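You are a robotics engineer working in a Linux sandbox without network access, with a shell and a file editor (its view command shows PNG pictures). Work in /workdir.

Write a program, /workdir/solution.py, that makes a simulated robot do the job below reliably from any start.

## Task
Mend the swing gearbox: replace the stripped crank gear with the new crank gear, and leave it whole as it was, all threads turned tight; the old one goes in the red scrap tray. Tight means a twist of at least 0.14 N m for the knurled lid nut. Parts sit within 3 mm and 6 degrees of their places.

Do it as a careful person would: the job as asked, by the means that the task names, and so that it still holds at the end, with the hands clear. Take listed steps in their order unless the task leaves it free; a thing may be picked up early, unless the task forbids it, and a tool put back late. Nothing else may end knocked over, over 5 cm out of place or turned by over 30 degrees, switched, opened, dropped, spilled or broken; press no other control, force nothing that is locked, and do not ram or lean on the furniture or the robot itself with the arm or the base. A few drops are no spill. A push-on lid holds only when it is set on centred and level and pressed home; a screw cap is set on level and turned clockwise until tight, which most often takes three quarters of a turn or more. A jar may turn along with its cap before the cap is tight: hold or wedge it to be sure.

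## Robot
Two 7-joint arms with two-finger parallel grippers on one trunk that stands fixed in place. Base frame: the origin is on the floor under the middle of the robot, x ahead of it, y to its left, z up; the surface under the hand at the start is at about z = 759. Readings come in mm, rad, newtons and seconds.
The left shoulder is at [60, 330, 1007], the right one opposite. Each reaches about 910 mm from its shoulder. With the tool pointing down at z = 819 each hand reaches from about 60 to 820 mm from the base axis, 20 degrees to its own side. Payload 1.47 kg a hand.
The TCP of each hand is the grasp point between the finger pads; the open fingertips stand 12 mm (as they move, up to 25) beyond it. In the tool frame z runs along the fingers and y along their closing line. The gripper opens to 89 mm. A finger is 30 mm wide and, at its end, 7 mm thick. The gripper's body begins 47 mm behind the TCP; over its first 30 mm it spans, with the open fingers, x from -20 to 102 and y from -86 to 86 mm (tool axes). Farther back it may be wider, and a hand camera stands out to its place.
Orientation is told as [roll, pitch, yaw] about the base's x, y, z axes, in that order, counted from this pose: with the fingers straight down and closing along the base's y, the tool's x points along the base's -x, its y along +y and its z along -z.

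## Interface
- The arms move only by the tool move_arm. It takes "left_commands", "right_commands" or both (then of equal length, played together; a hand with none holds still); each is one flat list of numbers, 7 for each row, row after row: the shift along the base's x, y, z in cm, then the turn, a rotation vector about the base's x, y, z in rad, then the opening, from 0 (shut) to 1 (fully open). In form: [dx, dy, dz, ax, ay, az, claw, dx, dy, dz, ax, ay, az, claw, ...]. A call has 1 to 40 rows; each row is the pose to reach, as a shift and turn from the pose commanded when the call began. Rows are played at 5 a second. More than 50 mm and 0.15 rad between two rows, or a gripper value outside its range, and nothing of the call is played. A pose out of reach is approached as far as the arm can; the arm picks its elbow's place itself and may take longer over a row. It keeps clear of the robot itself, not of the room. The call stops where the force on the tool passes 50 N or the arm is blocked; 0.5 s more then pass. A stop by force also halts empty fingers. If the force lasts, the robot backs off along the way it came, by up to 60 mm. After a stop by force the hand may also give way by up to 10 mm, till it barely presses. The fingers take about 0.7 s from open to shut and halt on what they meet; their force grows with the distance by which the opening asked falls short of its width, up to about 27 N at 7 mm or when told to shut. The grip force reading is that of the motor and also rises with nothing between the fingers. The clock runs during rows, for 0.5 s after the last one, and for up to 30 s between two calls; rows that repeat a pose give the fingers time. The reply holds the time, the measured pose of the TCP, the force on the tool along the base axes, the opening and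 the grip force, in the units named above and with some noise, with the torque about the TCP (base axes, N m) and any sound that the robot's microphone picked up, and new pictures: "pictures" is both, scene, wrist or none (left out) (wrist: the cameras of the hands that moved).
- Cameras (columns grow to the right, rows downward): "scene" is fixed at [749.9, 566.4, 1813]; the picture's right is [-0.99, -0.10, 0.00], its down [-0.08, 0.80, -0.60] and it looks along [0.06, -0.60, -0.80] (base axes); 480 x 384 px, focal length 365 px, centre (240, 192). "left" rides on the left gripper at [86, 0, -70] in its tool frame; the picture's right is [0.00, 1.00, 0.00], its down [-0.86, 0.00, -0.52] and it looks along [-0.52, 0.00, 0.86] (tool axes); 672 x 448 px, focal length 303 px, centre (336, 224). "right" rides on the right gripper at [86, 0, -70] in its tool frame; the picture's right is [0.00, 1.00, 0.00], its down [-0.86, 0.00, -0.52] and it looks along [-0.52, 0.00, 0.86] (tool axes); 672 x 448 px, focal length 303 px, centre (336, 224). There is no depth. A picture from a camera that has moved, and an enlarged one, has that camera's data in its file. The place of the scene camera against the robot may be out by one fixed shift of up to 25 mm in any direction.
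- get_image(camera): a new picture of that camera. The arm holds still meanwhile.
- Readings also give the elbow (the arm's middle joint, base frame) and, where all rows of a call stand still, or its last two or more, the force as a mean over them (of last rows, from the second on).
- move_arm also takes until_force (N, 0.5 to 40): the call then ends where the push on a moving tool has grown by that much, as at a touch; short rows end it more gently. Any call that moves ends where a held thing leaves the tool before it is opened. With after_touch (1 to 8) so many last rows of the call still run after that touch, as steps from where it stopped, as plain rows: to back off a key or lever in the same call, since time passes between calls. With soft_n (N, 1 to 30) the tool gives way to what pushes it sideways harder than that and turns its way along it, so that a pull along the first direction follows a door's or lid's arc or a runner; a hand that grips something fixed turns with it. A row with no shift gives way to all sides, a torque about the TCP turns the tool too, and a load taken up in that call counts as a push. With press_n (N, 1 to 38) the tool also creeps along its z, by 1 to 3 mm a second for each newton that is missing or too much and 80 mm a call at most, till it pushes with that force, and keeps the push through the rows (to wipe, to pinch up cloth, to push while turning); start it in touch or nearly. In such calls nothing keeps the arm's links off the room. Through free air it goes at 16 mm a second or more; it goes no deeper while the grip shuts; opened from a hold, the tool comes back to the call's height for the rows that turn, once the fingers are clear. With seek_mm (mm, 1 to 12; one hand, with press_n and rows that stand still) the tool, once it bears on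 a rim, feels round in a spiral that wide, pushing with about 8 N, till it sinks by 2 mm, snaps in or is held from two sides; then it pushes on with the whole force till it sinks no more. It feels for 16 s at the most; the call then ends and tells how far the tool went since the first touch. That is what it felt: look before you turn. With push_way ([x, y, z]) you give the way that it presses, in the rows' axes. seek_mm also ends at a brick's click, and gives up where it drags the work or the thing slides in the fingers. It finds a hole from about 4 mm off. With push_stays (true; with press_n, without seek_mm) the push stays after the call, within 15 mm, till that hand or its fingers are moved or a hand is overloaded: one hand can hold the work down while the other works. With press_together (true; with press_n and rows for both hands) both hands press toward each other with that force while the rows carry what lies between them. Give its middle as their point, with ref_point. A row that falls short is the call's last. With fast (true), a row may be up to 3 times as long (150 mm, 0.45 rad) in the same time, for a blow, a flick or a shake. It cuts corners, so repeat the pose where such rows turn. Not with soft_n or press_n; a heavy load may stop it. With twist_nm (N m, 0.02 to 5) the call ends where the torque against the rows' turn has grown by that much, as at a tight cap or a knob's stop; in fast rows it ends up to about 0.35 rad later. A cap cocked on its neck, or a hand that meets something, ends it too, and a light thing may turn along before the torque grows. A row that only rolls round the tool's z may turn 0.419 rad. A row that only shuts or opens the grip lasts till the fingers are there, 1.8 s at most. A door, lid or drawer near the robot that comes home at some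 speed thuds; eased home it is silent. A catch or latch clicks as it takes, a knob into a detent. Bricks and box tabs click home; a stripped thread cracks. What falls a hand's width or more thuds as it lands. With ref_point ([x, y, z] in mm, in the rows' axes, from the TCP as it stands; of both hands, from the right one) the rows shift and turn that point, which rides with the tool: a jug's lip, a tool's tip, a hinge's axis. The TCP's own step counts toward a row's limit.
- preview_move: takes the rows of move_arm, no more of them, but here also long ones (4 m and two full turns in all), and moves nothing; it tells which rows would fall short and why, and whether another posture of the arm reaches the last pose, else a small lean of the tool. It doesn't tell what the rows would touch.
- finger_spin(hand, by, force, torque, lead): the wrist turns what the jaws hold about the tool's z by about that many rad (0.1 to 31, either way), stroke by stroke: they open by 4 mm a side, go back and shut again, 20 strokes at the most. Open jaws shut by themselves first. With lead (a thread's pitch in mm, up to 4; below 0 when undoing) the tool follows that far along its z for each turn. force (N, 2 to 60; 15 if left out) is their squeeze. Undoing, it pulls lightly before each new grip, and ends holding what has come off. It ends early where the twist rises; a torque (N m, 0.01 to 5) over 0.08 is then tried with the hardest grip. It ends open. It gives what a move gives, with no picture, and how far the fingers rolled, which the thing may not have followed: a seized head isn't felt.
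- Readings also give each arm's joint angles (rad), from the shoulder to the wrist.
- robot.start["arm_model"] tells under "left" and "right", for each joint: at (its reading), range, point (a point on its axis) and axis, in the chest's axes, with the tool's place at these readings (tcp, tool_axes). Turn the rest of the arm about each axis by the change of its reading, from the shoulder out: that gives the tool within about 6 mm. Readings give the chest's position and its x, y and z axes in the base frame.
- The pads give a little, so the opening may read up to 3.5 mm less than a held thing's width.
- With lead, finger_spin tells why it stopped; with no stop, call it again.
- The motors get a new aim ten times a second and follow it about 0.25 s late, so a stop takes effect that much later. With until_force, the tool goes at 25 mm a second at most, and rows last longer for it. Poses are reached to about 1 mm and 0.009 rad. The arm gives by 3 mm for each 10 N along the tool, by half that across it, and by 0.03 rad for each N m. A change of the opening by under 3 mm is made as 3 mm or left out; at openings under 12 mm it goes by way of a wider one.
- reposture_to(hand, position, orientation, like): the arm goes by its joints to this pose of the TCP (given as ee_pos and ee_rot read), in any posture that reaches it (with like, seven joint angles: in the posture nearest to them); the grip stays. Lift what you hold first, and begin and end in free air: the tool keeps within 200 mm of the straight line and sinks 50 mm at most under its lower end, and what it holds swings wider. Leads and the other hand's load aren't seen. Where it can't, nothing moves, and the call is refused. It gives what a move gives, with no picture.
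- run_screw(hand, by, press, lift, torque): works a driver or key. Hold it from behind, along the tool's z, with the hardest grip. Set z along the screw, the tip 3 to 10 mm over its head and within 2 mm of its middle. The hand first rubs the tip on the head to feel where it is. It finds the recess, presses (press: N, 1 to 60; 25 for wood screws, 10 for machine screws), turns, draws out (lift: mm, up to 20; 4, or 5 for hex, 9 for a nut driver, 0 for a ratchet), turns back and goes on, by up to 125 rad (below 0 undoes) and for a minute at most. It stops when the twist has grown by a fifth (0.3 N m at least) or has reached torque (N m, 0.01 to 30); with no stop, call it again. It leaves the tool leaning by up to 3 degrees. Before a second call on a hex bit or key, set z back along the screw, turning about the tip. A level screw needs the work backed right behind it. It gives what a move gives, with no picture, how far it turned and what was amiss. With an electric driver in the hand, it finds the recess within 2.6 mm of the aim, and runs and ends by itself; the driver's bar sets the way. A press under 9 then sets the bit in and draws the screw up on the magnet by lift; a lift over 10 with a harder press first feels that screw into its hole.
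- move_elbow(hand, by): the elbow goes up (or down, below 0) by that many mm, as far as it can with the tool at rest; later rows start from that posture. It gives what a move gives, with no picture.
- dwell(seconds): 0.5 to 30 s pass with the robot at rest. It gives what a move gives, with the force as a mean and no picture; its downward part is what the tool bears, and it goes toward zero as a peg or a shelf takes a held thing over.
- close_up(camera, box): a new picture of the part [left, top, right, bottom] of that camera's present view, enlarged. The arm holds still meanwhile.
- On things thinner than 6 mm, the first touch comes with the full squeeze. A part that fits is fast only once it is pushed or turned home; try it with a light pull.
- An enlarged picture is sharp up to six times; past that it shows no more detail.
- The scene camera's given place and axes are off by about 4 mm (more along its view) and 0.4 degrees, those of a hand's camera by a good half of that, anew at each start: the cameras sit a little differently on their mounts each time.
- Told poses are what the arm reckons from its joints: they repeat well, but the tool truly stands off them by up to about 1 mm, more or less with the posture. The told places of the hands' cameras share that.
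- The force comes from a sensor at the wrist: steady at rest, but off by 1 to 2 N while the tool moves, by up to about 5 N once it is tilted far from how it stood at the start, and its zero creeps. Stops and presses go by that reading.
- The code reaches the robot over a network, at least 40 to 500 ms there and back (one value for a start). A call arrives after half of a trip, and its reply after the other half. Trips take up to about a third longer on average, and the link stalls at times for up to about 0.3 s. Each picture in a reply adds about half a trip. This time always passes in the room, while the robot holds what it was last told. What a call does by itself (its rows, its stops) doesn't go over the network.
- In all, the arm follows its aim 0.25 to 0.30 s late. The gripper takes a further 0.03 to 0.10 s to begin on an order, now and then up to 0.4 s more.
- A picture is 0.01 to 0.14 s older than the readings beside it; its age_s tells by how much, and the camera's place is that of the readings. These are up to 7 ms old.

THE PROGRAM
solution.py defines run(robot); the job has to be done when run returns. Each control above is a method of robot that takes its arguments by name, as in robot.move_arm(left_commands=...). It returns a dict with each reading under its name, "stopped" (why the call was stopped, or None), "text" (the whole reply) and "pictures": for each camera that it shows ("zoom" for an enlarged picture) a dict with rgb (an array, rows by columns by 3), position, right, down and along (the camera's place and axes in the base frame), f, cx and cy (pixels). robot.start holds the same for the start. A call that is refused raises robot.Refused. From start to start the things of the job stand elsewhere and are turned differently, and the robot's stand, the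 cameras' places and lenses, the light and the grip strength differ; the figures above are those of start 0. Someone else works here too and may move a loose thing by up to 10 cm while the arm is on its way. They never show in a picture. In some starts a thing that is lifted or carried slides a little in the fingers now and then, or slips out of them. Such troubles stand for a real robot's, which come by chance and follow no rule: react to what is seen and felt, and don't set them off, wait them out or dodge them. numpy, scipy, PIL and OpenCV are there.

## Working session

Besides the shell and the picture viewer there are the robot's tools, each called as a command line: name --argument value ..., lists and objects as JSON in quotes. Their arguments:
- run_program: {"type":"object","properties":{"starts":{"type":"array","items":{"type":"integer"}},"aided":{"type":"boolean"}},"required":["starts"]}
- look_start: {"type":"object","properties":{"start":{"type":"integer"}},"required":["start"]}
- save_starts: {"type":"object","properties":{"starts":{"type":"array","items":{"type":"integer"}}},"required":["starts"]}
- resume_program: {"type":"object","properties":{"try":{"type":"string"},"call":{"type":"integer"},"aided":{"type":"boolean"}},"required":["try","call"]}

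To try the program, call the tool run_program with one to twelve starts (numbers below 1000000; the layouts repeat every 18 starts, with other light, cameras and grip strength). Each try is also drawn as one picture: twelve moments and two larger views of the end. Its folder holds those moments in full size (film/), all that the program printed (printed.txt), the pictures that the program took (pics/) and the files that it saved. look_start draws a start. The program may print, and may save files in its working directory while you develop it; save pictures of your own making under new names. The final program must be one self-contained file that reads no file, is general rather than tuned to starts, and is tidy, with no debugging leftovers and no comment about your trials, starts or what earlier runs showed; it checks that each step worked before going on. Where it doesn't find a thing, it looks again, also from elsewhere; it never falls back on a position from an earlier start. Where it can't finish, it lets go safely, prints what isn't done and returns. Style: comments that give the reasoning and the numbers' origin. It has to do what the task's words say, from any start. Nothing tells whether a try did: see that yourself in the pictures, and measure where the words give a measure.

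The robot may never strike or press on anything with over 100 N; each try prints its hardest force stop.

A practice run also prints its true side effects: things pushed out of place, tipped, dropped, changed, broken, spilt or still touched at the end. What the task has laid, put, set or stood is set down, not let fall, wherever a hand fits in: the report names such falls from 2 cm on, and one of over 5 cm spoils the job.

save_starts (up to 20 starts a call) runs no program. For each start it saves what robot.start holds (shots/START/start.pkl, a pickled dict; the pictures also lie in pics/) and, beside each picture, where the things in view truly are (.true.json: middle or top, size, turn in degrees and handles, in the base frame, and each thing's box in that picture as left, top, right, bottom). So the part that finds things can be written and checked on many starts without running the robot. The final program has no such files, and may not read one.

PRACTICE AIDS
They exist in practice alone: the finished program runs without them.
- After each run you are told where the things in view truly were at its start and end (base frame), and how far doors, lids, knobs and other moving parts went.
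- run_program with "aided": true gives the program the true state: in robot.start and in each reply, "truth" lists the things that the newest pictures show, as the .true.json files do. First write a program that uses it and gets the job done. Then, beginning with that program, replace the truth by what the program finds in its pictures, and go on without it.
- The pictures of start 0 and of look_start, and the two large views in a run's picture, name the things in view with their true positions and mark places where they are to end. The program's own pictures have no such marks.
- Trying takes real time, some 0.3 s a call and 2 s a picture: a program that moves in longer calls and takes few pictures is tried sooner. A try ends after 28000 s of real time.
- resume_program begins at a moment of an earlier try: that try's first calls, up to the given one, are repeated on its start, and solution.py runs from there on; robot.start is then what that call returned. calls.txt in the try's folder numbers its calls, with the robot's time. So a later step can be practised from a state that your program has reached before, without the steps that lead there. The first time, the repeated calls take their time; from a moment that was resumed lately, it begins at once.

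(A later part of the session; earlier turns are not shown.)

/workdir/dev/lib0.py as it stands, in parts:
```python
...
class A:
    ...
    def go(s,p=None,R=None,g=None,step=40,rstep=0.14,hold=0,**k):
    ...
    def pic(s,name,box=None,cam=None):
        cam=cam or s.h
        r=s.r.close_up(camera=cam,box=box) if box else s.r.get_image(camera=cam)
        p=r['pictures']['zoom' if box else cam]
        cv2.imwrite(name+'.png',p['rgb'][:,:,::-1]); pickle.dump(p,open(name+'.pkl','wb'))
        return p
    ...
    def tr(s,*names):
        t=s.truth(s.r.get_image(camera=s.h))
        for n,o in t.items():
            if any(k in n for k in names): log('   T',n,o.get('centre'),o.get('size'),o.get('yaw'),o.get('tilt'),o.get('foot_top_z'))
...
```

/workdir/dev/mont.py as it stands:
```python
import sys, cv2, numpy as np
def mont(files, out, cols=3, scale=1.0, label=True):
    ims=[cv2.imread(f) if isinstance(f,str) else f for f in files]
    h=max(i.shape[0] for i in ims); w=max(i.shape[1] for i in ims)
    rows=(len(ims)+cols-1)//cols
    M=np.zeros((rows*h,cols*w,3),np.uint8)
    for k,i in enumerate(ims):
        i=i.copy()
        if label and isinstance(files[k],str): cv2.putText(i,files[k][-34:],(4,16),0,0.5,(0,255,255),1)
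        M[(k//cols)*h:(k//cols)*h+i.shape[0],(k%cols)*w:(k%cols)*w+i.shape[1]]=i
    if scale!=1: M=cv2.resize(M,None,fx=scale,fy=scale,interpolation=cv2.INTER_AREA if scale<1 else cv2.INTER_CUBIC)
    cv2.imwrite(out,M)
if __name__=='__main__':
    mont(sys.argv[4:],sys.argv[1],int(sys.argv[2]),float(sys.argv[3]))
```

```bash
cd /workdir/runs/009*; pwd; cat log.txt | cut -c1-200; python3 ../../dev/mont.py ../../v/a.png 3 1 l[023].png o?.png
```

```text
/workdir/runs/009_start0
t 135.3 [609.1, -6.3, 900.9] [-0.004, -0.014, -0.082] F [1.0, 0.8, 0.1] M [-0.1, 0.13, -0.01] w 21.2 27.0 
     ['left hand out of reach, approached as far as the arm can: row 5 (row 5: joint 7 at its end (1 is at the shoulder); short by 0.0 mm and 0.052 rad)']
t 136.6 [600.2, 100.8, 909.2] [-0.002, -0.011, -0.084] F [0.6, -0.1, -0.1] M [0.01, 0.09, 0.01] w 21.2 27.2 
t 137.8 [600.7, 101.6, 799.6] [-0.003, -0.012, -0.084] F [0.3, 0.1, -0.1] M [-0.02, 0.04, 0.0] w 21.2 26.9 
t 139.7 [600.8, 101.9, 791.3] [-0.002, -0.011, -0.084] F [0.5, 0.1, 0.8] M [-0.01, 0.06, 0.0] w 21.2 27.2 stopped in row 7 (left hand): the force on the tool changed 
     ["stopped in row 7 (left hand): the force on the tool changed by as much as was asked; the commanded pose now lies on the row's line, as far along as the tool got"]
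t 141.1 [600.8, 101.9, 791.3] [-0.002, -0.011, -0.084] F [0.4, 0.1, 0.5] M [-0.03, 0.07, 0.0] w 35.7 0.0 
t 142.3 [599.9, 99.5, 900.1] [-0.002, -0.011, -0.084] F [0.5, 0.0, 0.1] M [0.01, 0.07, 0.0] w 35.7 0.0 
   T knurled lid nut [601.0, 102.0, 769.0] [21.0, 21.0, 20.0] -5.0 0 [759.0, 779.0]
t 143.9 [607.2, -7.2, 899.8] [-0.004, -0.01, -0.08] F [0.5, 0.1, 0.3] M [-0.02, 0.07, -0.01] w 75.7 0.0 
     ['left hand out of reach, approached as far as the arm can: row 4 (row 4: joint 7 at its end (1 is at the shoulder); short by 36.0 mm and 0.0 rad)']
t 144.8 [607.5, -8.4, 897.5] [-0.004, -0.01, -0.08] F [0.7, 0.4, 0.3] M [-0.06, 0.11, 0.0] w 75.7 0.0 
     ['left hand out of reach, approached as far as the arm can: row 1 (row 1: joint 7 at its end (1 is at the shoulder); short by 32.0 mm and 0.0 rad)']
t 147.4 [607.5, -8.3, 897.6] [-0.004, -0.01, -0.08] F [0.8, 0.4, 0.4] M [-0.06, 0.12, 0.0] w 0.0 21.7 
t 148.8 [606.4, -9.6, 906.9] [-0.003, -0.011, -0.089] F [0.5, 0.0, 0.4] M [0.0, 0.07, 0.0] w 0.0 22.0 
     ['left hand out of reach, approached as far as the arm can: row 3 (row 3: joint 7 at its end (1 is at the shoulder); short by 6.0 mm and 0.0 rad)']
t 149.8 [605.4, -10.4, 906.8] [-0.003, -0.011, -0.089] F [0.5, 0.2, 0.3] M [-0.03, 0.07, 0.0] w 0.0 21.3 
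     ['left hand out of reach, approached as far as the arm can: row 1 (row 1: joint 7 at its end (1 is at the shoulder); short by 32.0 mm and 0.0 rad)']
t 151.6 [509.3, 169.6, 899.5] [-0.005, -0.012, -0.091] F [0.3, -0.2, 0.3] M [0.02, 0.04, 0.0] w 0.0 22.2 
t 152.8 [510.3, 169.2, 799.5] [-0.004, -0.008, -0.089] F [0.5, 0.0, 0.4] M [-0.01, 0.08, 0.0] w 0.0 21.6 
t 155.5 [510.4, 169.7, 783.7] [-0.004, -0.008, -0.089] F [0.2, 0.3, 0.9] M [-0.01, 0.07, 0.0] w 0.0 22.2 stopped in row 11 (left hand): the force on the tool changed
     ["stopped in row 11 (left hand): the force on the tool changed by as much as was asked; the commanded pose now lies on the row's line, as far along as the tool got"]
t 157.3 [510.4, 169.4, 783.7] [-0.004, -0.008, -0.089] F [0.4, 0.2, 0.2] M [-0.03, 0.06, 0.0] w 70.8 0.1 
t 158.6 [509.5, 169.9, 900.4] [-0.004, -0.01, -0.089] F [0.6, -0.1, 0.2] M [0.0, 0.09, -0.01] w 70.8 0.1 
   T gearbox lid [610.0, -42.0, 823.0] [96.0, 56.0, 16.0] -90.0 0 [815.0, 831.0]
   T knurled lid nut [601.0, 102.0, 769.0] [21.0, 21.0, 20.0] -5.0 0 [759.0, 779.0]
t 160.1 [534.5, 123.0, 897.5] [0.0, -0.009, 0.311] F [0.3, 0.4, 0.2] M [-0.06, 0.05, 0.0] w 88.7 0.1 
     ['left hand out of reach, approached as far as the arm can: row 4 (row 4: joint 7 at its end (1 is at the shoulder); short by 19.0 mm and 0.14 rad)']
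   T new crank gear [647.0, 138.0, 772.0] [38.0, 38.0, 26.0] 40.0 0 [759.0, 785.0]
   T gearbox lid [610.0, -42.0, 823.0] [96.0, 56.0, 16.0] -90.0 0 [815.0, 831.0]
t 161.2 [537.8, 111.9, 893.7] [0.0, -0.007, 0.283] F [0.4, 0.4, 0.3] M [-0.06, 0.07, 0.0] w 88.7 0.1 
     ['left hand out of reach, approached as far as the arm can: row 1 (row 1: joint 7 at its end (1 is at the shoulder); short by 25.0 mm and 0.035 rad)']
t 162.2 [541.1, 109.4, 892.8] [-0.002, -0.017, 0.276] F [0.4, 0.2, 0.3] M [-0.04, 0.06, 0.0] w 88.7 0.1 
     ['left hand out of reach, approached as far as the arm can: row 1 (row 1: joint 7 at its end (1 is at the shoulder); short by 32.0 mm and 0.087 rad)']
   T new crank gear [647.0, 138.0, 772.0] [38.0, 38.0, 26.0] 40.0 0 [759.0, 785.0]
   T gearbox lid [610.0, -42.0, 823.0] [96.0, 56.0, 16.0] -90.0 0 [815.0, 831.0]
```

View /workdir/v/a.png

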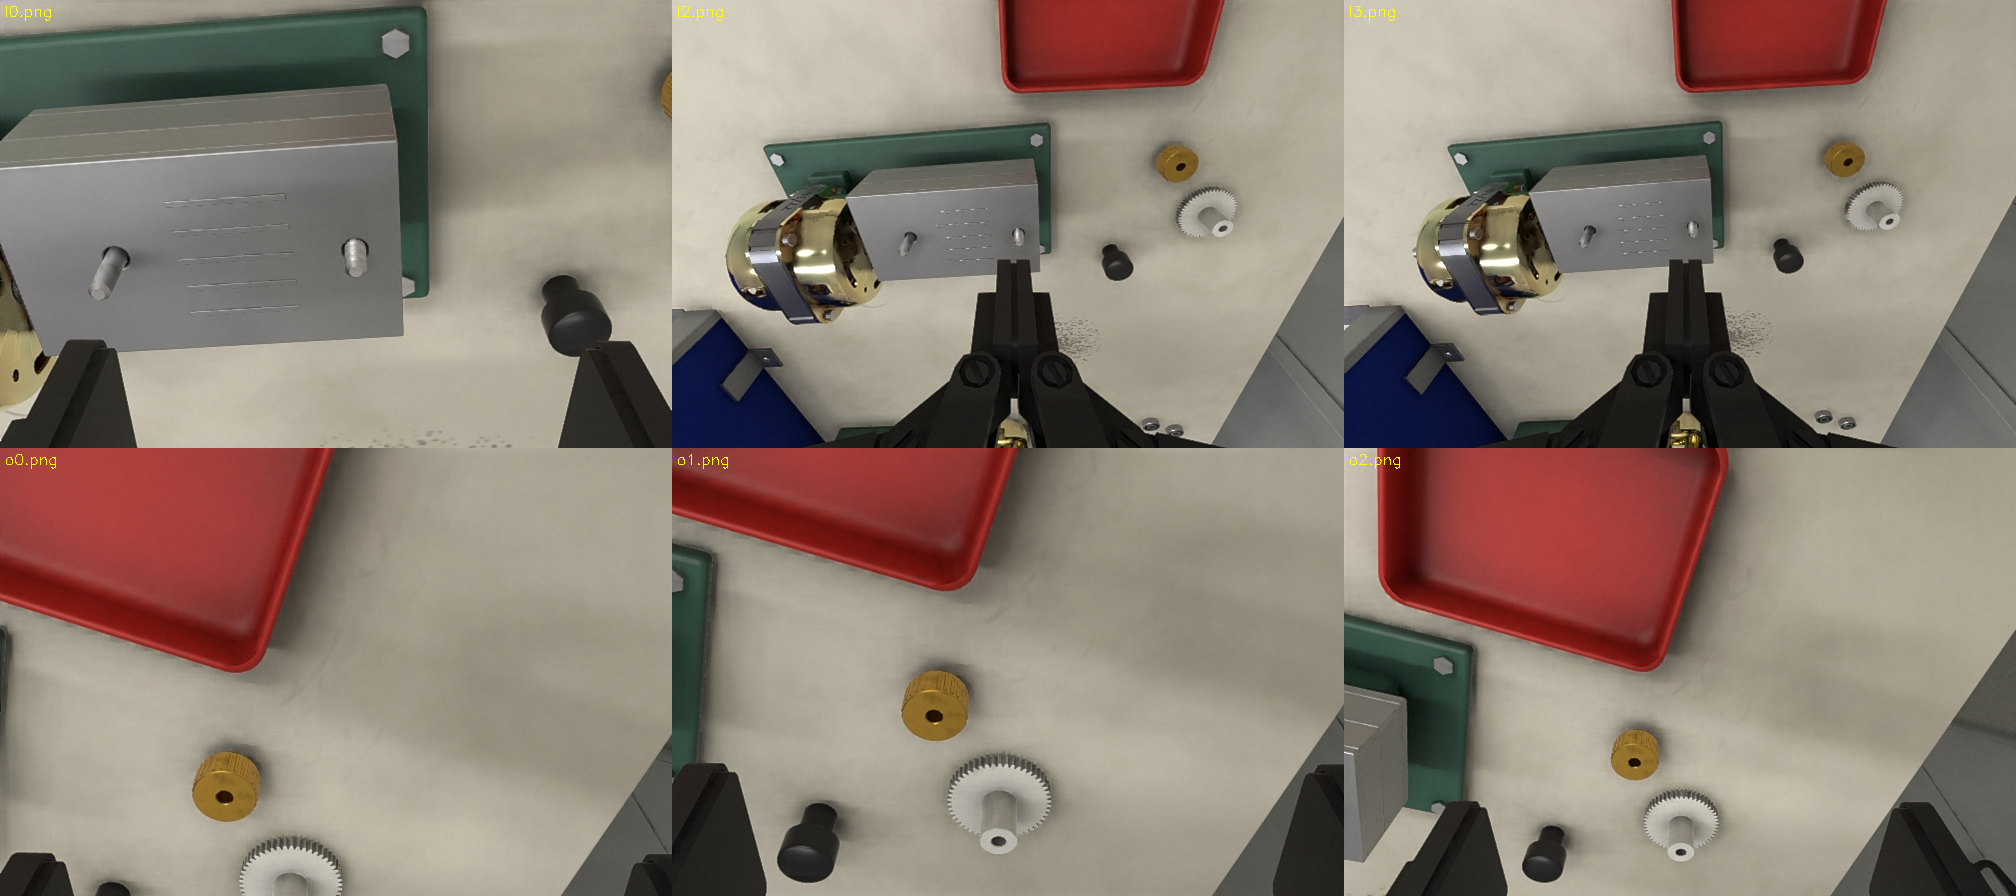

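```bash
cd /workdir; python3 - <<'E'
s=open('dev/lib0.py').read()
s+='''    def yaw(s):
        j=s.last[s.h+'_joint angles']; y=s.R.as_euler('xyz')[2]
        sh=np.array([60,330 if s.h=='left' else -330]); az=np.arctan2(s.p[1]-sh[1],s.p[0]-sh[0])
        guess=az+np.pi+j[6] if s.h=='left' else az-np.pi-j[6]
        return y+2*np.pi*np.round((guess-y)/2/np.pi)
    def turn(s,y,**k):
        y0=s.yaw(); n=int(np.ceil(abs(y-y0)/2.5))
        for i in range(1,n+1): s.go(R=[0,0,y0+(y-y0)*i/n],**k)
'''
open('dev/lib0.py','w').write(s)
E
cat > dev/e1.py <<'E'
def run(robot):
    a=A(robot); a.g=0
    Y=[0,0,-np.pi/2]
    a.turn(1.5*np.pi)
    a.go([610,-5,910],Y)
    a.go([600,100,910])
    a.go([600,100,800])
    a.go([600,100,780],step=2,until_force=3)
    a.go(g=0.4,hold=2)
    a.go([600,100,900])
    a.go([610,-42,900],g=0.85)
    a.pic('l0',[186,120,486,320])
    a.go([610,-42,839],hold=1)
    a.pic('l1')
    a.go(g=0,hold=5)
    a.pic('l2')
    a.go(a.p+[0,0,40],step=5)
    a.pic('l3')
    a.go([610,-42,900])
    a.go([510,170,900])
    a.go([510,170,800])
    a.go([510,170,770],step=2,until_force=3)
    a.go(g=0.8,hold=2)
    a.go([510,170,900],g=0.8)
    a.tr('lid')
    a.go([610,-60,880],g=1)
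    a.pic('o0',[186,100,486,300])
    a.tr('gear','wheel')
    a.turn(np.pi)
    a.go([610,-42,870],g=1)
    a.pic('o1',[186,140,486,340])
    a.go([530,-42,880],[0,0.54,np.pi],g=1)
    a.pic('o2',[186,124,486,324])
    a.tr('gear','wheel')
E
cat dev/lib0.py dev/e1.py > solution.py
```

```text
(no output)
```

resume_program --try "008_start0" --call 23 --aided true

```text
start 0: the program ran to its end; ended at 170 s after 31 calls; force stops 0; side effects: none; picture: runs/010_start0/film.png
truly, at the start (base frame, mm): new crank gear middle [647.0, 138.0, 772.0], turned 40.0 degrees; gearbox lid middle [610.0, -42.0, 823.0], turned -90.0 degrees; knurled lid nut middle [610.0, -5.0, 841.0], turned -90.0 degrees; swing knob middle [608.0, -63.0, 847.0], turned -90.0 degrees; swing scrap top [505.0, 47.0, 763.0], turned -92.0 degrees; red scrap tray middle [505.0, 47.0, 771.0], turned -92.0 degrees
truly, at the end (base frame, mm): new crank gear middle [647.0, 138.0, 772.0], turned 40.0 degrees; worm wheel middle [608.0, -63.0, 812.0], turned -90.0 degrees; gearbox lid middle [610.0, -42.0, 823.0], turned -90.0 degrees; knurled lid nut middle [600.0, 100.0, 769.0], turned -90.0 degrees; swing knob middle [681.0, 70.0, 773.0], turned -90.0 degrees; swing scrap top [505.0, 47.0, 763.0], turned -92.0 degrees; red scrap tray middle [505.0, 47.0, 771.0], turned -92.0 degrees
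truly, parts that move: press ram slides from 0 (shut) to 44 (open) mm: -0 at the start, -0 to -0 on the way, -0 at the end
```

```bash
cd /workdir/runs/010*; pwd; tail -n +8 log.txt | cut -c1-160; python3 ../../dev/mont.py ../../v/a.png 3 1 l[023].png o?.png
```

```text
/workdir/runs/010_start0
t 143.3 [599.6, 100.3, 900.5] [0.0, 0.0, -1.567] F [0.4, 0.1, 0.3] M [-0.02, 0.07, -0.01] w 35.7 0.1 
t 144.8 [610.1, -42.0, 900.8] [0.002, 0.002, -1.566] F [0.6, 0.2, 0.6] M [-0.05, 0.08, -0.01] w 75.7 0.1 
t 146.2 [609.7, -42.5, 839.1] [0.0, 0.0, -1.567] F [0.4, -0.1, 0.3] M [0.0, 0.06, 0.0] w 75.7 0.1 
t 148.5 [609.8, -42.4, 839.3] [0.0, 0.0, -1.567] F [0.3, 0.0, 0.4] M [-0.01, 0.08, 0.0] w 56.0 27.0 
t 150.2 [609.8, -41.7, 864.4] [0.002, -0.002, -1.566] F [0.3, 0.2, 0.0] M [-0.03, 0.04, 0.0] w 0.0 20.6 stopped in row 6 (left hand): the held thing left the to
     ['stopped in row 6 (left hand): the held thing left the tool; the commanded pose is now the measured one']
t 151.2 [609.8, -40.8, 898.4] [0.002, -0.002, -1.566] F [0.0, 0.8, 0.0] M [-0.07, 0.02, -0.01] w 0.0 22.0 
t 153.0 [509.4, 170.1, 900.0] [0.003, -0.005, -1.568] F [0.3, 0.0, 0.0] M [0.0, 0.07, 0.01] w 0.0 21.8 
t 154.2 [510.7, 169.8, 800.0] [0.002, -0.002, -1.565] F [0.5, -0.1, 0.8] M [0.01, 0.07, 0.0] w 0.0 22.1 
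t 156.9 [510.5, 169.9, 783.5] [0.002, -0.002, -1.565] F [0.3, 0.1, 0.9] M [-0.02, 0.07, 0.0] w 0.0 22.4 stopped in row 11 (left hand): the force on the tool cha
     ["stopped in row 11 (left hand): the force on the tool changed by as much as was asked; the commanded pose now lies on the row's line, as far along as the 
t 158.8 [510.2, 170.1, 783.3] [0.002, -0.002, -1.565] F [0.5, 0.0, 0.3] M [-0.01, 0.08, 0.0] w 70.8 0.0 
t 160.0 [509.3, 170.4, 899.2] [0.004, -0.002, -1.565] F [0.3, 0.3, -0.2] M [-0.05, 0.04, 0.01] w 70.8 0.2 
   T gearbox lid [610.0, -42.0, 823.0] [96.0, 56.0, 16.0] -90.0 0 [815.0, 831.0]
   T knurled lid nut [600.0, 100.0, 769.0] [21.0, 21.0, 20.0] -90.0 0 [759.0, 779.0]
t 162.9 [609.7, -59.1, 880.2] [0.002, -0.002, -1.565] F [0.6, 0.2, 0.1] M [-0.03, 0.08, 0.0] w 88.7 0.1 
   T new crank gear [647.0, 138.0, 772.0] [38.0, 38.0, 26.0] 40.0 0 [759.0, 785.0]
   T gearbox lid [610.0, -42.0, 823.0] [96.0, 56.0, 16.0] -90.0 0 [815.0, 831.0]
t 166.2 [609.7, -58.9, 879.8] [0.002, 0.002, 3.14] F [0.5, 0.3, 0.4] M [-0.04, 0.07, -0.02] w 88.7 0.0 
t 167.8 [609.1, -42.3, 870.6] [0.002, 0.003, 3.138] F [0.3, 0.4, 0.4] M [-0.06, 0.05, 0.0] w 88.7 0.0 
t 169.7 [529.9, -42.2, 880.1] [-0.002, 0.543, 3.138] F [0.2, 0.4, -0.2] M [-0.05, 0.01, -0.03] w 88.7 0.1 
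   T new crank gear [647.0, 138.0, 772.0] [38.0, 38.0, 26.0] 40.0 0 [759.0, 785.0]
   T worm wheel [608.0, -63.0, 812.0] [30.0, 30.0, 26.0] -90.0 0 [799.0, 825.0]
   T gearbox lid [610.0, -42.0, 823.0] [96.0, 56.0, 16.0] -90.0 0 [815.0, 831.0]
```

View /workdir/v/a.png

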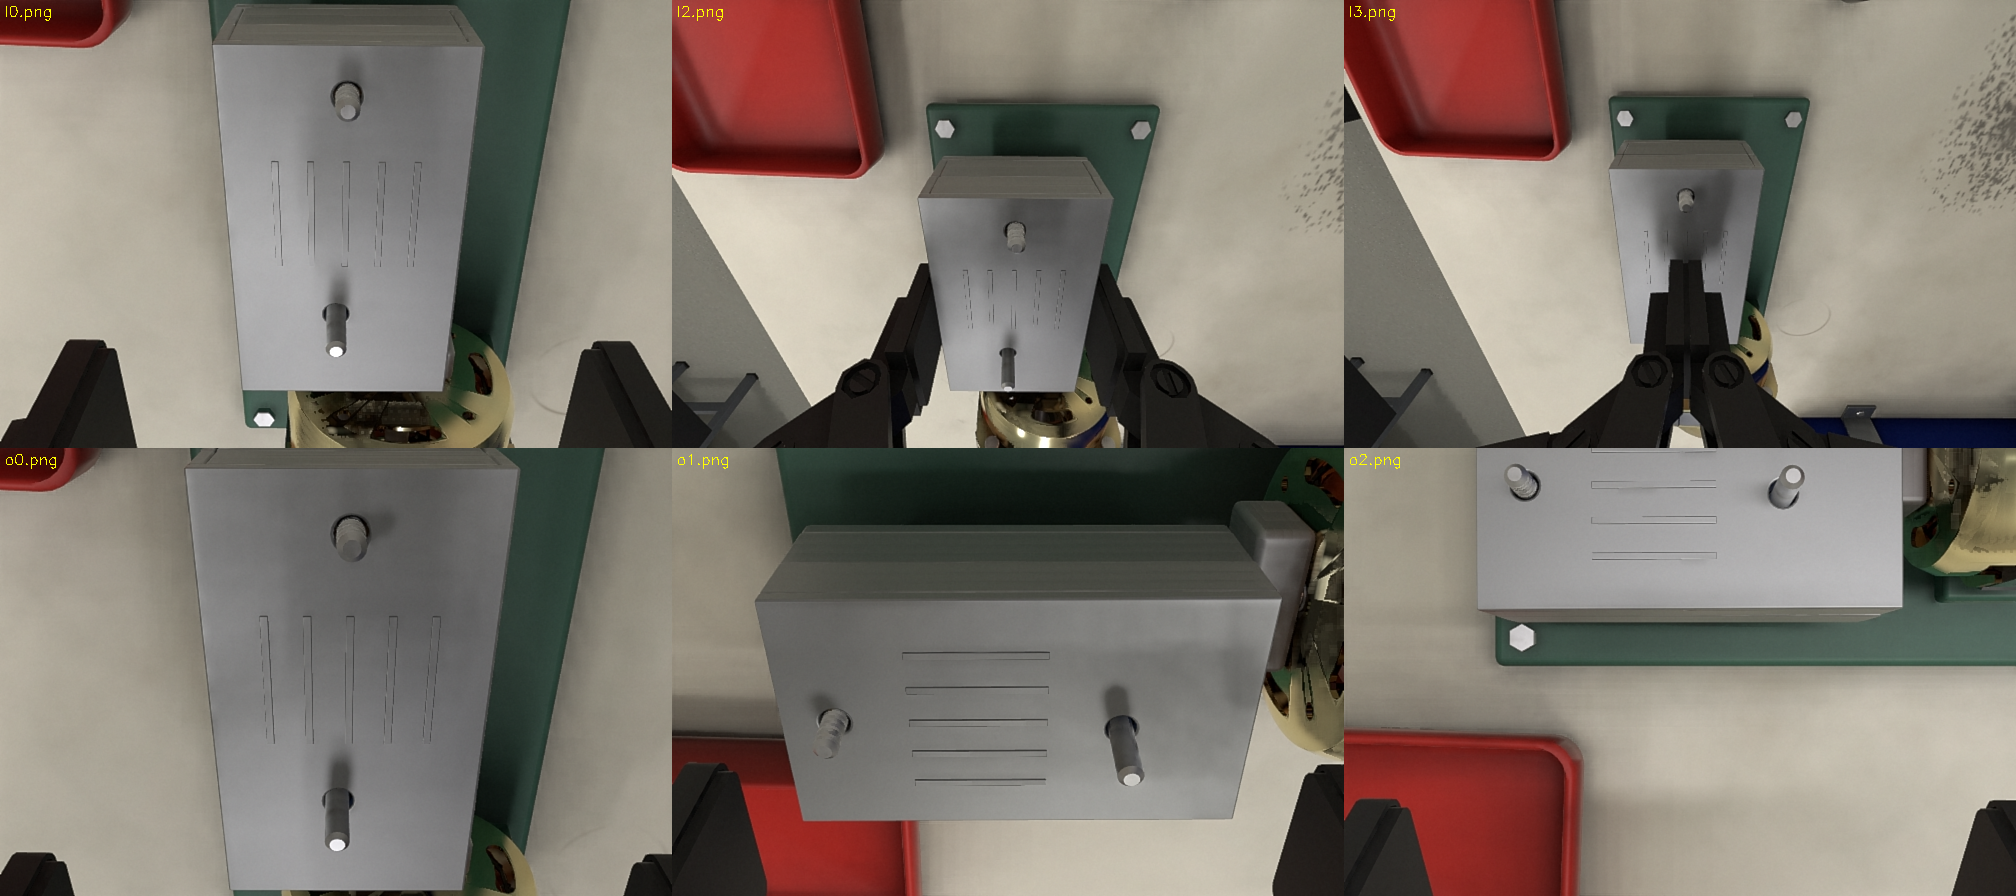

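```bash
cd /workdir; grep -n "" runs/010_start0/calls.txt | sed -n '30,40p'; cat > dev/e1.py <<'E'
def run(robot):
    a=A(robot); a.g=0.85
    Y=[0,0,-np.pi/2]
    a.go([610,-42,841],Y,hold=1)
    a.go(g=0,hold=5)
    for i in range(14):
        a.go(a.p+[0,0,2.5],hold=1)
        a.tr('gearbox lid')
        if i in (2,5,9): a.pic(f'l{i}')
E
cat dev/lib0.py dev/e1.py > solution.py
```

```text
30:30 143.3 s move_arm
31:31 144.8 s move_arm
32:32 144.8 s close_up
33:33 146.2 s move_arm
34:34 146.2 s get_image
35:35 148.5 s move_arm
36:36 148.6 s get_image
37:37 150.2 s move_arm
38:38 150.3 s get_image
39:39 151.2 s move_arm
40:40 153.0 s move_arm
```

resume_program --try "010_start0" --call 33 --aided true

```text
start 0: the program ran to its end; ended at 166 s after 33 calls; force stops 0; side effects: swing lid is still touched; picture: runs/011_start0/film.png
truly, at the start (base frame, mm): new crank gear middle [647.0, 138.0, 772.0], turned 40.0 degrees; gearbox lid middle [610.0, -42.0, 823.0], turned -90.0 degrees; knurled lid nut middle [610.0, -5.0, 841.0], turned -90.0 degrees; swing knob middle [608.0, -63.0, 847.0], turned -90.0 degrees; swing scrap top [505.0, 47.0, 763.0], turned -92.0 degrees; red scrap tray middle [505.0, 47.0, 771.0], turned -92.0 degrees
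truly, at the end (base frame, mm): new crank gear middle [647.0, 138.0, 772.0], turned 40.0 degrees; worm wheel middle [608.0, -63.0, 812.0], turned -90.0 degrees; gearbox lid middle [610.0, -42.0, 858.0], turned -90.0 degrees; knurled lid nut middle [600.0, 100.0, 769.0], turned -90.0 degrees; swing knob middle [681.0, 70.0, 773.0], turned -90.0 degrees; stripped crank gear middle [608.0, -36.0, 812.0], turned -90.0 degrees; swing scrap top [505.0, 47.0, 763.0], turned -92.0 degrees; red scrap tray middle [505.0, 47.0, 771.0], turned -92.0 degrees; bare end shield middle [980.0, -50.0, 771.0], turned -90.0 degrees; bare end shield middle [980.0, 60.0, 771.0], turned -70.0 degrees; new ball bearing middle [970.0, 150.0, 762.0], turned -90.0 degrees; press ram middle [1015.0, -215.0, 923.0], slid to -0.0 (shut 0.0, open 44.0)
truly, parts that move: press ram slides from 0 (shut) to 44 (open) mm: -0 at the start, -0 to -0 on the way, -0 at the end
```

```bash
cd /workdir/runs/011*; pwd; cat log.txt | cut -c1-160; python3 ../../dev/mont.py ../../v/a.png 3 1 l?.png
```

```text
/workdir/runs/011_start0
t 147.2 [610.6, -41.5, 841.4] [0.0, 0.0, -1.568] F [0.4, 0.2, 0.2] M [-0.05, 0.05, 0.0] w 75.7 0.0 
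t 149.4 [610.4, -41.6, 841.4] [0.0, 0.0, -1.568] F [0.3, 0.3, 0.9] M [-0.07, 0.11, -0.02] w 56.0 26.6 
t 150.4 [610.5, -41.5, 843.3] [0.0, 0.0, -1.568] F [0.2, 0.2, -0.5] M [-0.02, 0.04, 0.0] w 56.0 26.9 
   T gearbox lid [611.0, -42.0, 825.0] [96.0, 56.0, 16.0] -90.0 0 [817.0, 833.0]
t 151.6 [610.5, -41.4, 846.3] [0.0, -0.001, -1.568] F [0.3, 0.2, -0.5] M [-0.03, 0.05, -0.01] w 56.0 26.5 
   T gearbox lid [611.0, -42.0, 828.0] [96.0, 56.0, 16.0] -90.0 0 [820.0, 836.0]
t 152.7 [610.5, -41.4, 848.8] [0.0, -0.001, -1.568] F [0.2, 0.1, -0.4] M [-0.02, 0.05, -0.01] w 56.0 26.9 
   T gearbox lid [611.0, -42.0, 830.0] [96.0, 56.0, 16.0] -90.0 0 [822.0, 838.0]
t 154.0 [610.5, -41.4, 851.7] [0.0, 0.0, -1.568] F [0.4, 0.2, -0.7] M [-0.02, 0.06, 0.0] w 56.0 27.0 
   T gearbox lid [611.0, -42.0, 833.0] [96.0, 56.0, 16.0] -90.0 0 [825.0, 841.0]
t 155.2 [610.5, -41.3, 853.4] [0.0, 0.0, -1.568] F [0.5, 0.2, -0.5] M [-0.04, 0.08, 0.0] w 56.0 26.9 
   T gearbox lid [611.0, -42.0, 835.0] [96.0, 56.0, 16.0] -90.0 0 [827.0, 843.0]
t 156.3 [610.4, -41.2, 856.1] [0.0, 0.0, -1.568] F [0.5, 0.1, -0.7] M [-0.01, 0.07, 0.0] w 56.0 27.0 
   T gearbox lid [610.0, -42.0, 838.0] [96.0, 56.0, 16.0] -90.0 0 [830.0, 846.0]
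t 157.6 [610.4, -41.0, 858.9] [0.0, -0.001, -1.568] F [0.4, 0.1, -0.5] M [-0.02, 0.06, -0.01] w 56.0 26.4 
   T gearbox lid [610.0, -42.0, 840.0] [96.0, 56.0, 16.0] -90.0 0 [832.0, 848.0]
t 158.7 [610.4, -42.2, 861.5] [0.0, -0.001, -1.568] F [0.4, 0.0, -0.5] M [0.0, 0.05, 0.0] w 56.0 27.3 
   T gearbox lid [611.0, -43.0, 843.0] [96.0, 56.0, 16.0] -90.0 0 [835.0, 851.0]
t 159.9 [610.2, -42.0, 863.6] [0.0, 0.0, -1.568] F [0.5, 0.2, -0.5] M [-0.04, 0.06, 0.0] w 56.0 27.0 
   T gearbox lid [610.0, -43.0, 845.0] [96.0, 56.0, 16.0] -90.0 0 [837.0, 853.0]
t 161.0 [610.3, -41.8, 866.6] [0.0, 0.0, -1.568] F [0.6, 0.1, -0.6] M [-0.02, 0.09, 0.0] w 56.0 26.3 
   T gearbox lid [610.0, -42.0, 848.0] [96.0, 56.0, 16.0] -90.0 0 [840.0, 856.0]
t 162.3 [610.3, -42.0, 868.5] [0.0, 0.0, -1.568] F [0.5, 0.1, -0.5] M [-0.02, 0.08, -0.01] w 56.0 26.7 
   T gearbox lid [610.0, -42.0, 850.0] [96.0, 56.0, 16.0] -90.0 0 [842.0, 858.0]
t 163.4 [610.4, -41.8, 871.0] [0.0, 0.0, -1.568] F [0.6, 0.1, -0.4] M [-0.02, 0.08, 0.0] w 56.0 27.0 
   T gearbox lid [610.0, -42.0, 852.0] [96.0, 56.0, 16.0] -90.0 0 [844.0, 860.0]
t 164.6 [610.3, -41.9, 873.9] [0.0, -0.001, -1.568] F [0.4, 0.0, -0.6] M [-0.01, 0.06, -0.01] w 56.0 27.0 
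   T gearbox lid [610.0, -42.0, 855.0] [96.0, 56.0, 16.0] -90.0 0 [847.0, 863.0]
t 165.7 [610.3, -41.7, 876.3] [0.0, -0.001, -1.568] F [0.5, 0.2, -0.7] M [-0.03, 0.08, -0.01] w 56.0 27.3 
   T gearbox lid [610.0, -42.0, 858.0] [96.0, 56.0, 16.0] -90.0 0 [850.0, 866.0]
```

```bash
cd /workdir; cat > dev/e1.py <<'E'
def run(robot):
    a=A(robot); a.g=0.85
    Y=[0,0,-np.pi/2]
    a.go(g=0,hold=5)
    for i in range(9):
        a.go(a.p+[0,0,3],hold=1)
        a.tr('gearbox lid')
    a.go([610,-42,900],step=5)
    a.go([510,170,900])
    a.go([510,170,800])
    a.go([510,170,770],step=2,until_force=3)
    a.go(g=0.8,hold=2)
    a.go([510,170,900],g=0.8)
    a.tr('lid')
    a.go([610,-60,880],g=1)
    a.pic('o0',[186,100,486,300])
    a.tr('gear','wheel')
    a.turn(np.pi)
    a.go([610,-42,870],g=1)
    a.pic('o1',[186,140,486,340])
    a.go([560,-42,880],[0,0.54,np.pi],g=1)
    a.pic('o2',[186,124,486,324])
    a.tr('gear','wheel')
E
cat dev/lib0.py dev/e1.py > solution.py
```

```text
(no output)
```

resume_program --try "010_start0" --call 33 --aided true

```text
start 0: the program ran to its end; ended at 179 s after 35 calls; force stops 0; side effects: none; picture: runs/012_start0/film.png
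truly, at the start (base frame, mm): new crank gear middle [647.0, 138.0, 772.0], turned 40.0 degrees; gearbox lid middle [610.0, -42.0, 823.0], turned -90.0 degrees; knurled lid nut middle [610.0, -5.0, 841.0], turned -90.0 degrees; swing knob middle [608.0, -63.0, 847.0], turned -90.0 degrees; swing scrap top [505.0, 47.0, 763.0], turned -92.0 degrees; red scrap tray middle [505.0, 47.0, 771.0], turned -92.0 degrees
truly, at the end (base frame, mm): new crank gear middle [647.0, 138.0, 772.0], turned 40.0 degrees; worm wheel middle [608.0, -63.0, 812.0], turned -90.0 degrees; gearbox lid middle [511.0, 170.0, 767.0], turned -90.0 degrees; knurled lid nut middle [600.0, 100.0, 769.0], turned -90.0 degrees; swing knob middle [681.0, 70.0, 773.0], turned -90.0 degrees; stripped crank gear middle [608.0, -36.0, 812.0], turned -90.0 degrees; swing scrap top [505.0, 47.0, 763.0], turned -92.0 degrees; red scrap tray middle [505.0, 47.0, 771.0], turned -92.0 degrees; bare end shield middle [980.0, -50.0, 771.0], turned -90.0 degrees; bare end shield middle [980.0, 60.0, 771.0], turned -70.0 degrees
truly, parts that move: press ram slides from 0 (shut) to 44 (open) mm: -0 at the start, -0 to -0 on the way, -0 at the end
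```

```bash
cd /workdir/runs/012*; pwd; cat log.txt | cut -c1-160; python3 ../../dev/mont.py ../../v/a.png 3 1 o?.png
```

```text
/workdir/runs/012_start0
t 148.4 [609.7, -42.5, 839.1] [0.0, 0.0, -1.568] F [0.4, 0.2, 0.5] M [-0.04, 0.08, -0.01] w 56.0 26.6 
t 149.4 [610.0, -42.6, 842.0] [0.0, 0.0, -1.568] F [0.7, 0.1, -0.5] M [-0.02, 0.1, 0.0] w 56.0 26.6 
   T gearbox lid [610.0, -42.0, 826.0] [96.0, 56.0, 16.0] -90.0 0 [818.0, 834.0]
t 150.6 [609.8, -42.4, 845.0] [0.0, -0.001, -1.568] F [0.4, 0.1, -0.6] M [-0.02, 0.06, -0.01] w 56.0 27.1 
   T gearbox lid [610.0, -42.0, 829.0] [96.0, 56.0, 16.0] -90.0 0 [821.0, 837.0]
t 151.7 [609.6, -42.2, 848.4] [0.0, -0.001, -1.568] F [0.5, 0.2, -0.6] M [-0.04, 0.07, -0.01] w 56.0 26.5 
   T gearbox lid [610.0, -42.0, 832.0] [96.0, 56.0, 16.0] -90.0 0 [824.0, 840.0]
t 152.8 [609.6, -42.3, 850.9] [0.0, 0.0, -1.568] F [0.5, 0.2, -0.6] M [-0.02, 0.07, 0.0] w 56.0 26.7 
   T gearbox lid [610.0, -42.0, 835.0] [96.0, 56.0, 16.0] -90.0 0 [827.0, 843.0]
t 154.0 [610.4, -42.0, 854.1] [0.0, 0.0, -1.568] F [0.3, 0.2, -0.5] M [-0.04, 0.03, 0.0] w 56.0 27.2 
   T gearbox lid [610.0, -41.0, 838.0] [96.0, 56.0, 16.0] -90.0 0 [830.0, 846.0]
t 155.1 [610.4, -41.9, 856.8] [0.0, 0.0, -1.568] F [0.5, 0.1, -0.5] M [-0.02, 0.07, 0.0] w 56.0 27.1 
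   T gearbox lid [610.0, -41.0, 841.0] [96.0, 56.0, 16.0] -90.0 0 [833.0, 849.0]
t 156.3 [610.4, -41.8, 859.6] [0.0, -0.001, -1.568] F [0.5, 0.1, -0.7] M [-0.02, 0.07, 0.0] w 56.0 26.9 
   T gearbox lid [610.0, -41.0, 844.0] [96.0, 56.0, 16.0] -90.0 0 [835.0, 852.0]
t 157.4 [610.1, -41.8, 863.2] [0.0, 0.0, -1.568] F [0.5, 0.0, -0.6] M [-0.01, 0.07, 0.0] w 56.0 26.7 
   T gearbox lid [610.0, -41.0, 847.0] [96.0, 56.0, 16.0] -90.0 0 [839.0, 855.0]
t 158.6 [610.3, -41.9, 866.2] [0.0, 0.0, -1.568] F [0.5, 0.2, -0.5] M [-0.04, 0.07, 0.0] w 56.0 26.9 
   T gearbox lid [610.0, -41.0, 850.0] [96.0, 56.0, 16.0] -90.0 0 [842.0, 858.0]
t 160.7 [610.6, -41.4, 900.0] [0.0, 0.0, -1.566] F [0.5, 0.1, -0.5] M [-0.03, 0.06, -0.01] w 56.0 26.2 
t 163.3 [510.4, 170.1, 900.1] [0.0, 0.0, -1.566] F [0.5, 0.0, -0.2] M [-0.01, 0.08, -0.01] w 56.0 26.6 
t 164.6 [510.6, 170.3, 799.8] [0.0, -0.001, -1.566] F [0.4, 0.5, -0.7] M [-0.08, 0.05, 0.0] w 56.0 26.4 
t 167.3 [511.3, 170.2, 783.1] [0.0, -0.001, -1.568] F [0.6, 0.2, 0.8] M [0.01, 0.1, -0.01] w 56.0 27.1 stopped in row 11 (left hand): the force on the tool chan
     ["stopped in row 11 (left hand): the force on the tool changed by as much as was asked; the commanded pose now lies on the row's line, as far along as the 
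t 169.5 [510.2, 169.8, 783.4] [0.0, -0.001, -1.568] F [0.4, 0.2, 0.5] M [-0.04, 0.06, 0.0] w 71.3 0.0 
t 170.7 [508.6, 170.6, 900.0] [0.002, -0.001, -1.568] F [0.4, 0.1, 0.5] M [-0.03, 0.06, -0.01] w 71.3 0.1 
   T gearbox lid [511.0, 170.0, 767.0] [96.0, 56.0, 16.0] -90.0 0 [759.0, 775.0]
   T knurled lid nut [600.0, 100.0, 769.0] [21.0, 21.0, 20.0] -90.0 0 [759.0, 779.0]
t 172.9 [609.0, -59.9, 881.1] [0.0, 0.0, -1.566] F [0.6, 0.1, 0.9] M [-0.03, 0.07, 0.0] w 88.7 0.1 
   T new crank gear [647.0, 138.0, 772.0] [38.0, 38.0, 26.0] 40.0 0 [759.0, 785.0]
   T worm wheel [608.0, -63.0, 812.0] [30.0, 30.0, 26.0] -90.0 0 [799.0, 825.0]
   T gearbox lid [511.0, 170.0, 767.0] [96.0, 56.0, 16.0] -90.0 0 [759.0, 775.0]
   T stripped crank gear [608.0, -36.0, 812.0] [38.0, 38.0, 26.0] -90.0 0 [799.0, 825.0]
t 176.2 [609.0, -59.2, 880.3] [0.0, 0.001, 3.136] F [0.7, 0.1, 0.5] M [-0.02, 0.09, 0.0] w 88.7 0.1 
t 177.1 [609.0, -41.6, 870.1] [0.0, 0.001, 3.14] F [0.6, 0.2, 0.1] M [-0.04, 0.07, -0.01] w 88.7 0.1 
t 178.8 [558.9, -41.9, 880.2] [0.002, 0.543, -3.139] F [0.2, 0.5, -0.1] M [-0.07, 0.01, -0.04] w 88.7 0.0 
   T new crank gear [647.0, 138.0, 772.0] [38.0, 38.0, 26.0] 40.0 0 [759.0, 785.0]
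   T worm wheel [608.0, -63.0, 812.0] [30.0, 30.0, 26.0] -90.0 0 [799.0, 825.0]
   T gearbox lid [511.0, 170.0, 767.0] [96.0, 56.0, 16.0] -90.0 0 [759.0, 775.0]
   T stripped crank gear [608.0, -36.0, 812.0] [38.0, 38.0, 26.0] -90.0 0 [799.0, 825.0]
```

View /workdir/v/a.png

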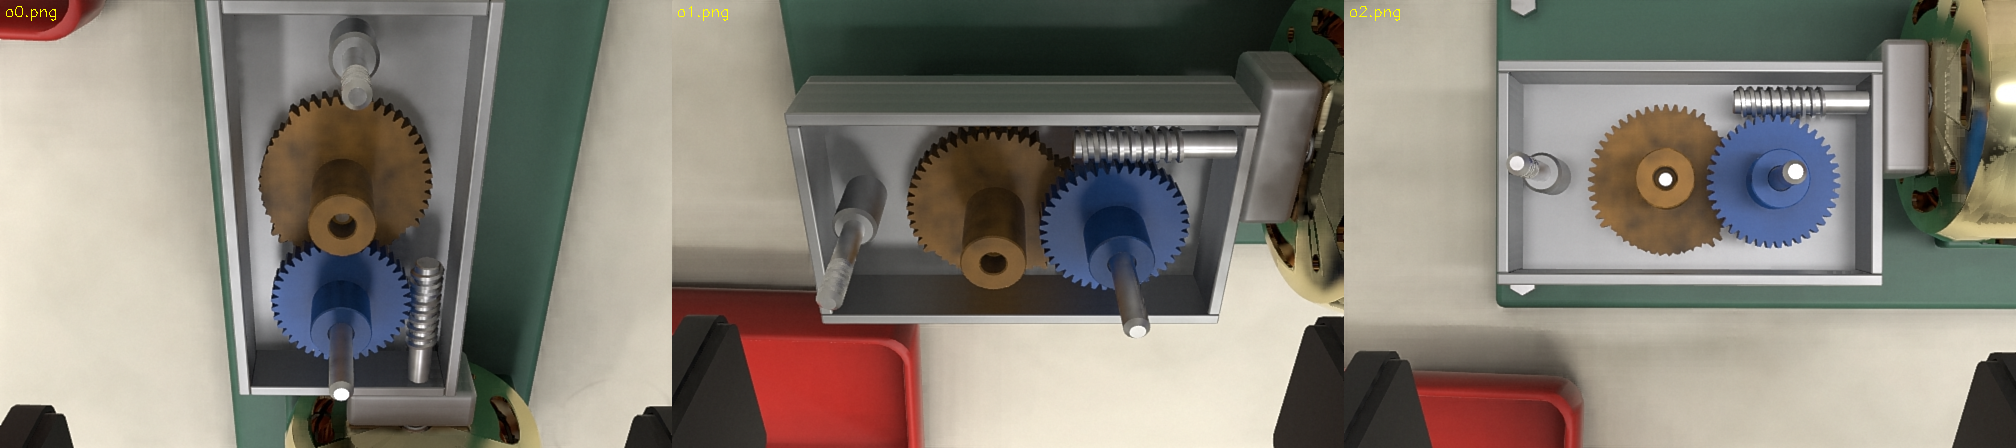

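```bash
cd /workdir; cat > dev/e1.py <<'E'
def run(robot):
    a=A(robot); a.g=0
    a.go(a.p+[0,0,40],step=5,until_force=3)
    a.tr('gearbox lid')
    a.go(hold=3)
    a.tr('gearbox lid')
    print(a.last['text'][-300:])
E
cat dev/lib0.py dev/e1.py > solution.py
```

```text
(no output)
```

resume_program --try "010_start0" --call 36 --aided true

```text
start 0: the program ran to its end; ended at 153 s after 4 calls; force stops 0; side effects: swing lid is still touched; picture: runs/013_start0/film.png
truly, at the start (base frame, mm): new crank gear middle [647.0, 138.0, 772.0], turned 40.0 degrees; gearbox lid middle [610.0, -42.0, 823.0], turned -90.0 degrees; knurled lid nut middle [610.0, -5.0, 841.0], turned -90.0 degrees; swing knob middle [608.0, -63.0, 847.0], turned -90.0 degrees; swing scrap top [505.0, 47.0, 763.0], turned -92.0 degrees; red scrap tray middle [505.0, 47.0, 771.0], turned -92.0 degrees
truly, at the end (base frame, mm): new crank gear middle [647.0, 138.0, 772.0], turned 40.0 degrees; worm wheel middle [608.0, -63.0, 812.0], turned -90.0 degrees; gearbox lid middle [610.0, -42.0, 863.0], turned -90.0 degrees; knurled lid nut middle [600.0, 100.0, 769.0], turned -90.0 degrees; swing knob middle [681.0, 70.0, 773.0], turned -90.0 degrees; stripped crank gear middle [608.0, -36.0, 812.0], turned -90.0 degrees; swing scrap top [505.0, 47.0, 763.0], turned -92.0 degrees; red scrap tray middle [505.0, 47.0, 771.0], turned -92.0 degrees; bare end shield middle [980.0, -50.0, 771.0], turned -90.0 degrees; bare end shield middle [980.0, 60.0, 771.0], turned -70.0 degrees; new ball bearing middle [970.0, 150.0, 762.0], turned -90.0 degrees; press ram middle [1015.0, -215.0, 923.0], slid to -0.0 (shut 0.0, open 44.0)
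truly, parts that move: press ram slides from 0 (shut) to 44 (open) mm: -0 at the start, -0 to -0 on the way, -0 at the end
.7
right_finger_force: 0.1
right_joint angles: [1.377, -0.578, -0.78, 2.061, -0.396, 1.518, -2.433]
right_elbow: [72.1, -463.1, 1273.1]
left joints allow a turn about the tool's z of: [5.585, -1.047]
chest position: [-0.2, -0.0, 1007.0]
chest axes: [[1.0, 0.0, 0.0], [0.0, 1.0, 0.0], [0.0, 0.0, 1.0]]
```

```bash
cd /workdir/runs/013*; pwd; cat log.txt | cut -c1-200; cd /workdir; tail -3 runs/012_start0/calls.txt;  cat > dev/e1.py <<'E'
def run(robot):
    a=A(robot); a.g=1
    Y=[0,0,-np.pi/2]
    a.go([610,-42,900],[0,0,np.pi])
    a.turn(1.5*np.pi)
    a.go([608,-63,890],g=0.3)
    a.go([608,-63,841],hold=1,step=10)
    a.pic('b0',[236,190,436,324])
    a.go(g=0,hold=5)
    a.pic('b1',[236,190,436,324])
    for i in range(4):
        a.go(a.p+[0,0,3],hold=1)
    a.go(a.p+[0,0,45],step=4)
    a.pic('b2',[236,190,436,324])
    a.tr('wheel','strip')
    a.go([620,190,900])
    a.go([620,190,815])
    a.go([620,190,790],step=2,until_force=3)
    a.go(g=0.3,hold=2)
    a.go([620,190,900])
    a.tr('wheel','strip')
    a.go([608,-36,900])
    a.go([608,-36,837],hold=1,step=10)
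    a.pic('c0',[236,190,436,324])
    a.go(g=0,hold=5)
    a.go(a.p+[0,0,45],step=4)
    a.pic('c1',[236,190,436,324])
    a.go(a.p+[0,0,20],step=4)
    a.go([505,47,900])
    a.go([505,47,815])
    a.go([505,47,790],step=2,until_force=3)
    a.go(g=0.3,hold=2)
    a.go([505,47,900])
    a.tr('wheel','strip')
    a.go([610,-60,870],g=1)
    a.pic('o0',[186,100,486,300])
E
cat dev/lib0.py dev/e1.py > solution.py
```

```text
/workdir/runs/013_start0
t 150.9 [609.6, -42.1, 879.6] [0.0, -0.002, -1.566] F [0.5, 0.1, -0.6] M [-0.02, 0.07, -0.01] w 56.0 26.9 
   T gearbox lid [610.0, -42.0, 863.0] [96.0, 56.0, 16.0] -90.0 0 [855.0, 871.0]
t 152.4 [609.5, -42.2, 879.2] [0.0, 0.0, -1.568] F [0.5, 0.0, -0.6] M [0.0, 0.07, -0.01] w 56.0 26.7 
   T gearbox lid [610.0, -42.0, 863.0] [96.0, 56.0, 16.0] -90.0 0 [855.0, 871.0]
66 178.8 s move_arm
67 178.9 s close_up
68 179.1 s get_image
```

resume_program --try "012_start0" --call 68 --aided true

```text
start 0: the program ran to its end; ended at 227 s after 35 calls; force stops 0; side effects: none; picture: runs/014_start0/film.png
truly, at the start (base frame, mm): new crank gear middle [647.0, 138.0, 772.0], turned 40.0 degrees; gearbox lid middle [610.0, -42.0, 823.0], turned -90.0 degrees; knurled lid nut middle [610.0, -5.0, 841.0], turned -90.0 degrees; swing knob middle [608.0, -63.0, 847.0], turned -90.0 degrees; swing scrap top [505.0, 47.0, 763.0], turned -92.0 degrees; red scrap tray middle [505.0, 47.0, 771.0], turned -92.0 degrees
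truly, at the end (base frame, mm): new crank gear middle [647.0, 138.0, 772.0], turned 40.0 degrees; worm wheel middle [621.0, 190.0, 772.0], turned -90.0 degrees; gearbox lid middle [511.0, 170.0, 767.0], turned -90.0 degrees; knurled lid nut middle [600.0, 100.0, 769.0], turned -90.0 degrees; swing knob middle [681.0, 70.0, 773.0], turned -90.0 degrees; stripped crank gear middle [504.0, 47.0, 776.0], turned -90.0 degrees; swing scrap top [505.0, 47.0, 763.0], turned -92.0 degrees; red scrap tray middle [505.0, 47.0, 771.0], turned -92.0 degrees; bare end shield middle [980.0, -50.0, 771.0], turned -90.0 degrees; bare end shield middle [980.0, 60.0, 771.0], turned -70.0 degrees; new ball bearing middle [970.0, 150.0, 762.0], turned -90.0 degrees; press ram middle [1015.0, -215.0, 923.0], slid to -0.0 (shut 0.0, open 44.0)
truly, parts that move: press ram slides from 0 (shut) to 44 (open) mm: -0 at the start, -0 to -0 on the way, -0 at the end
```

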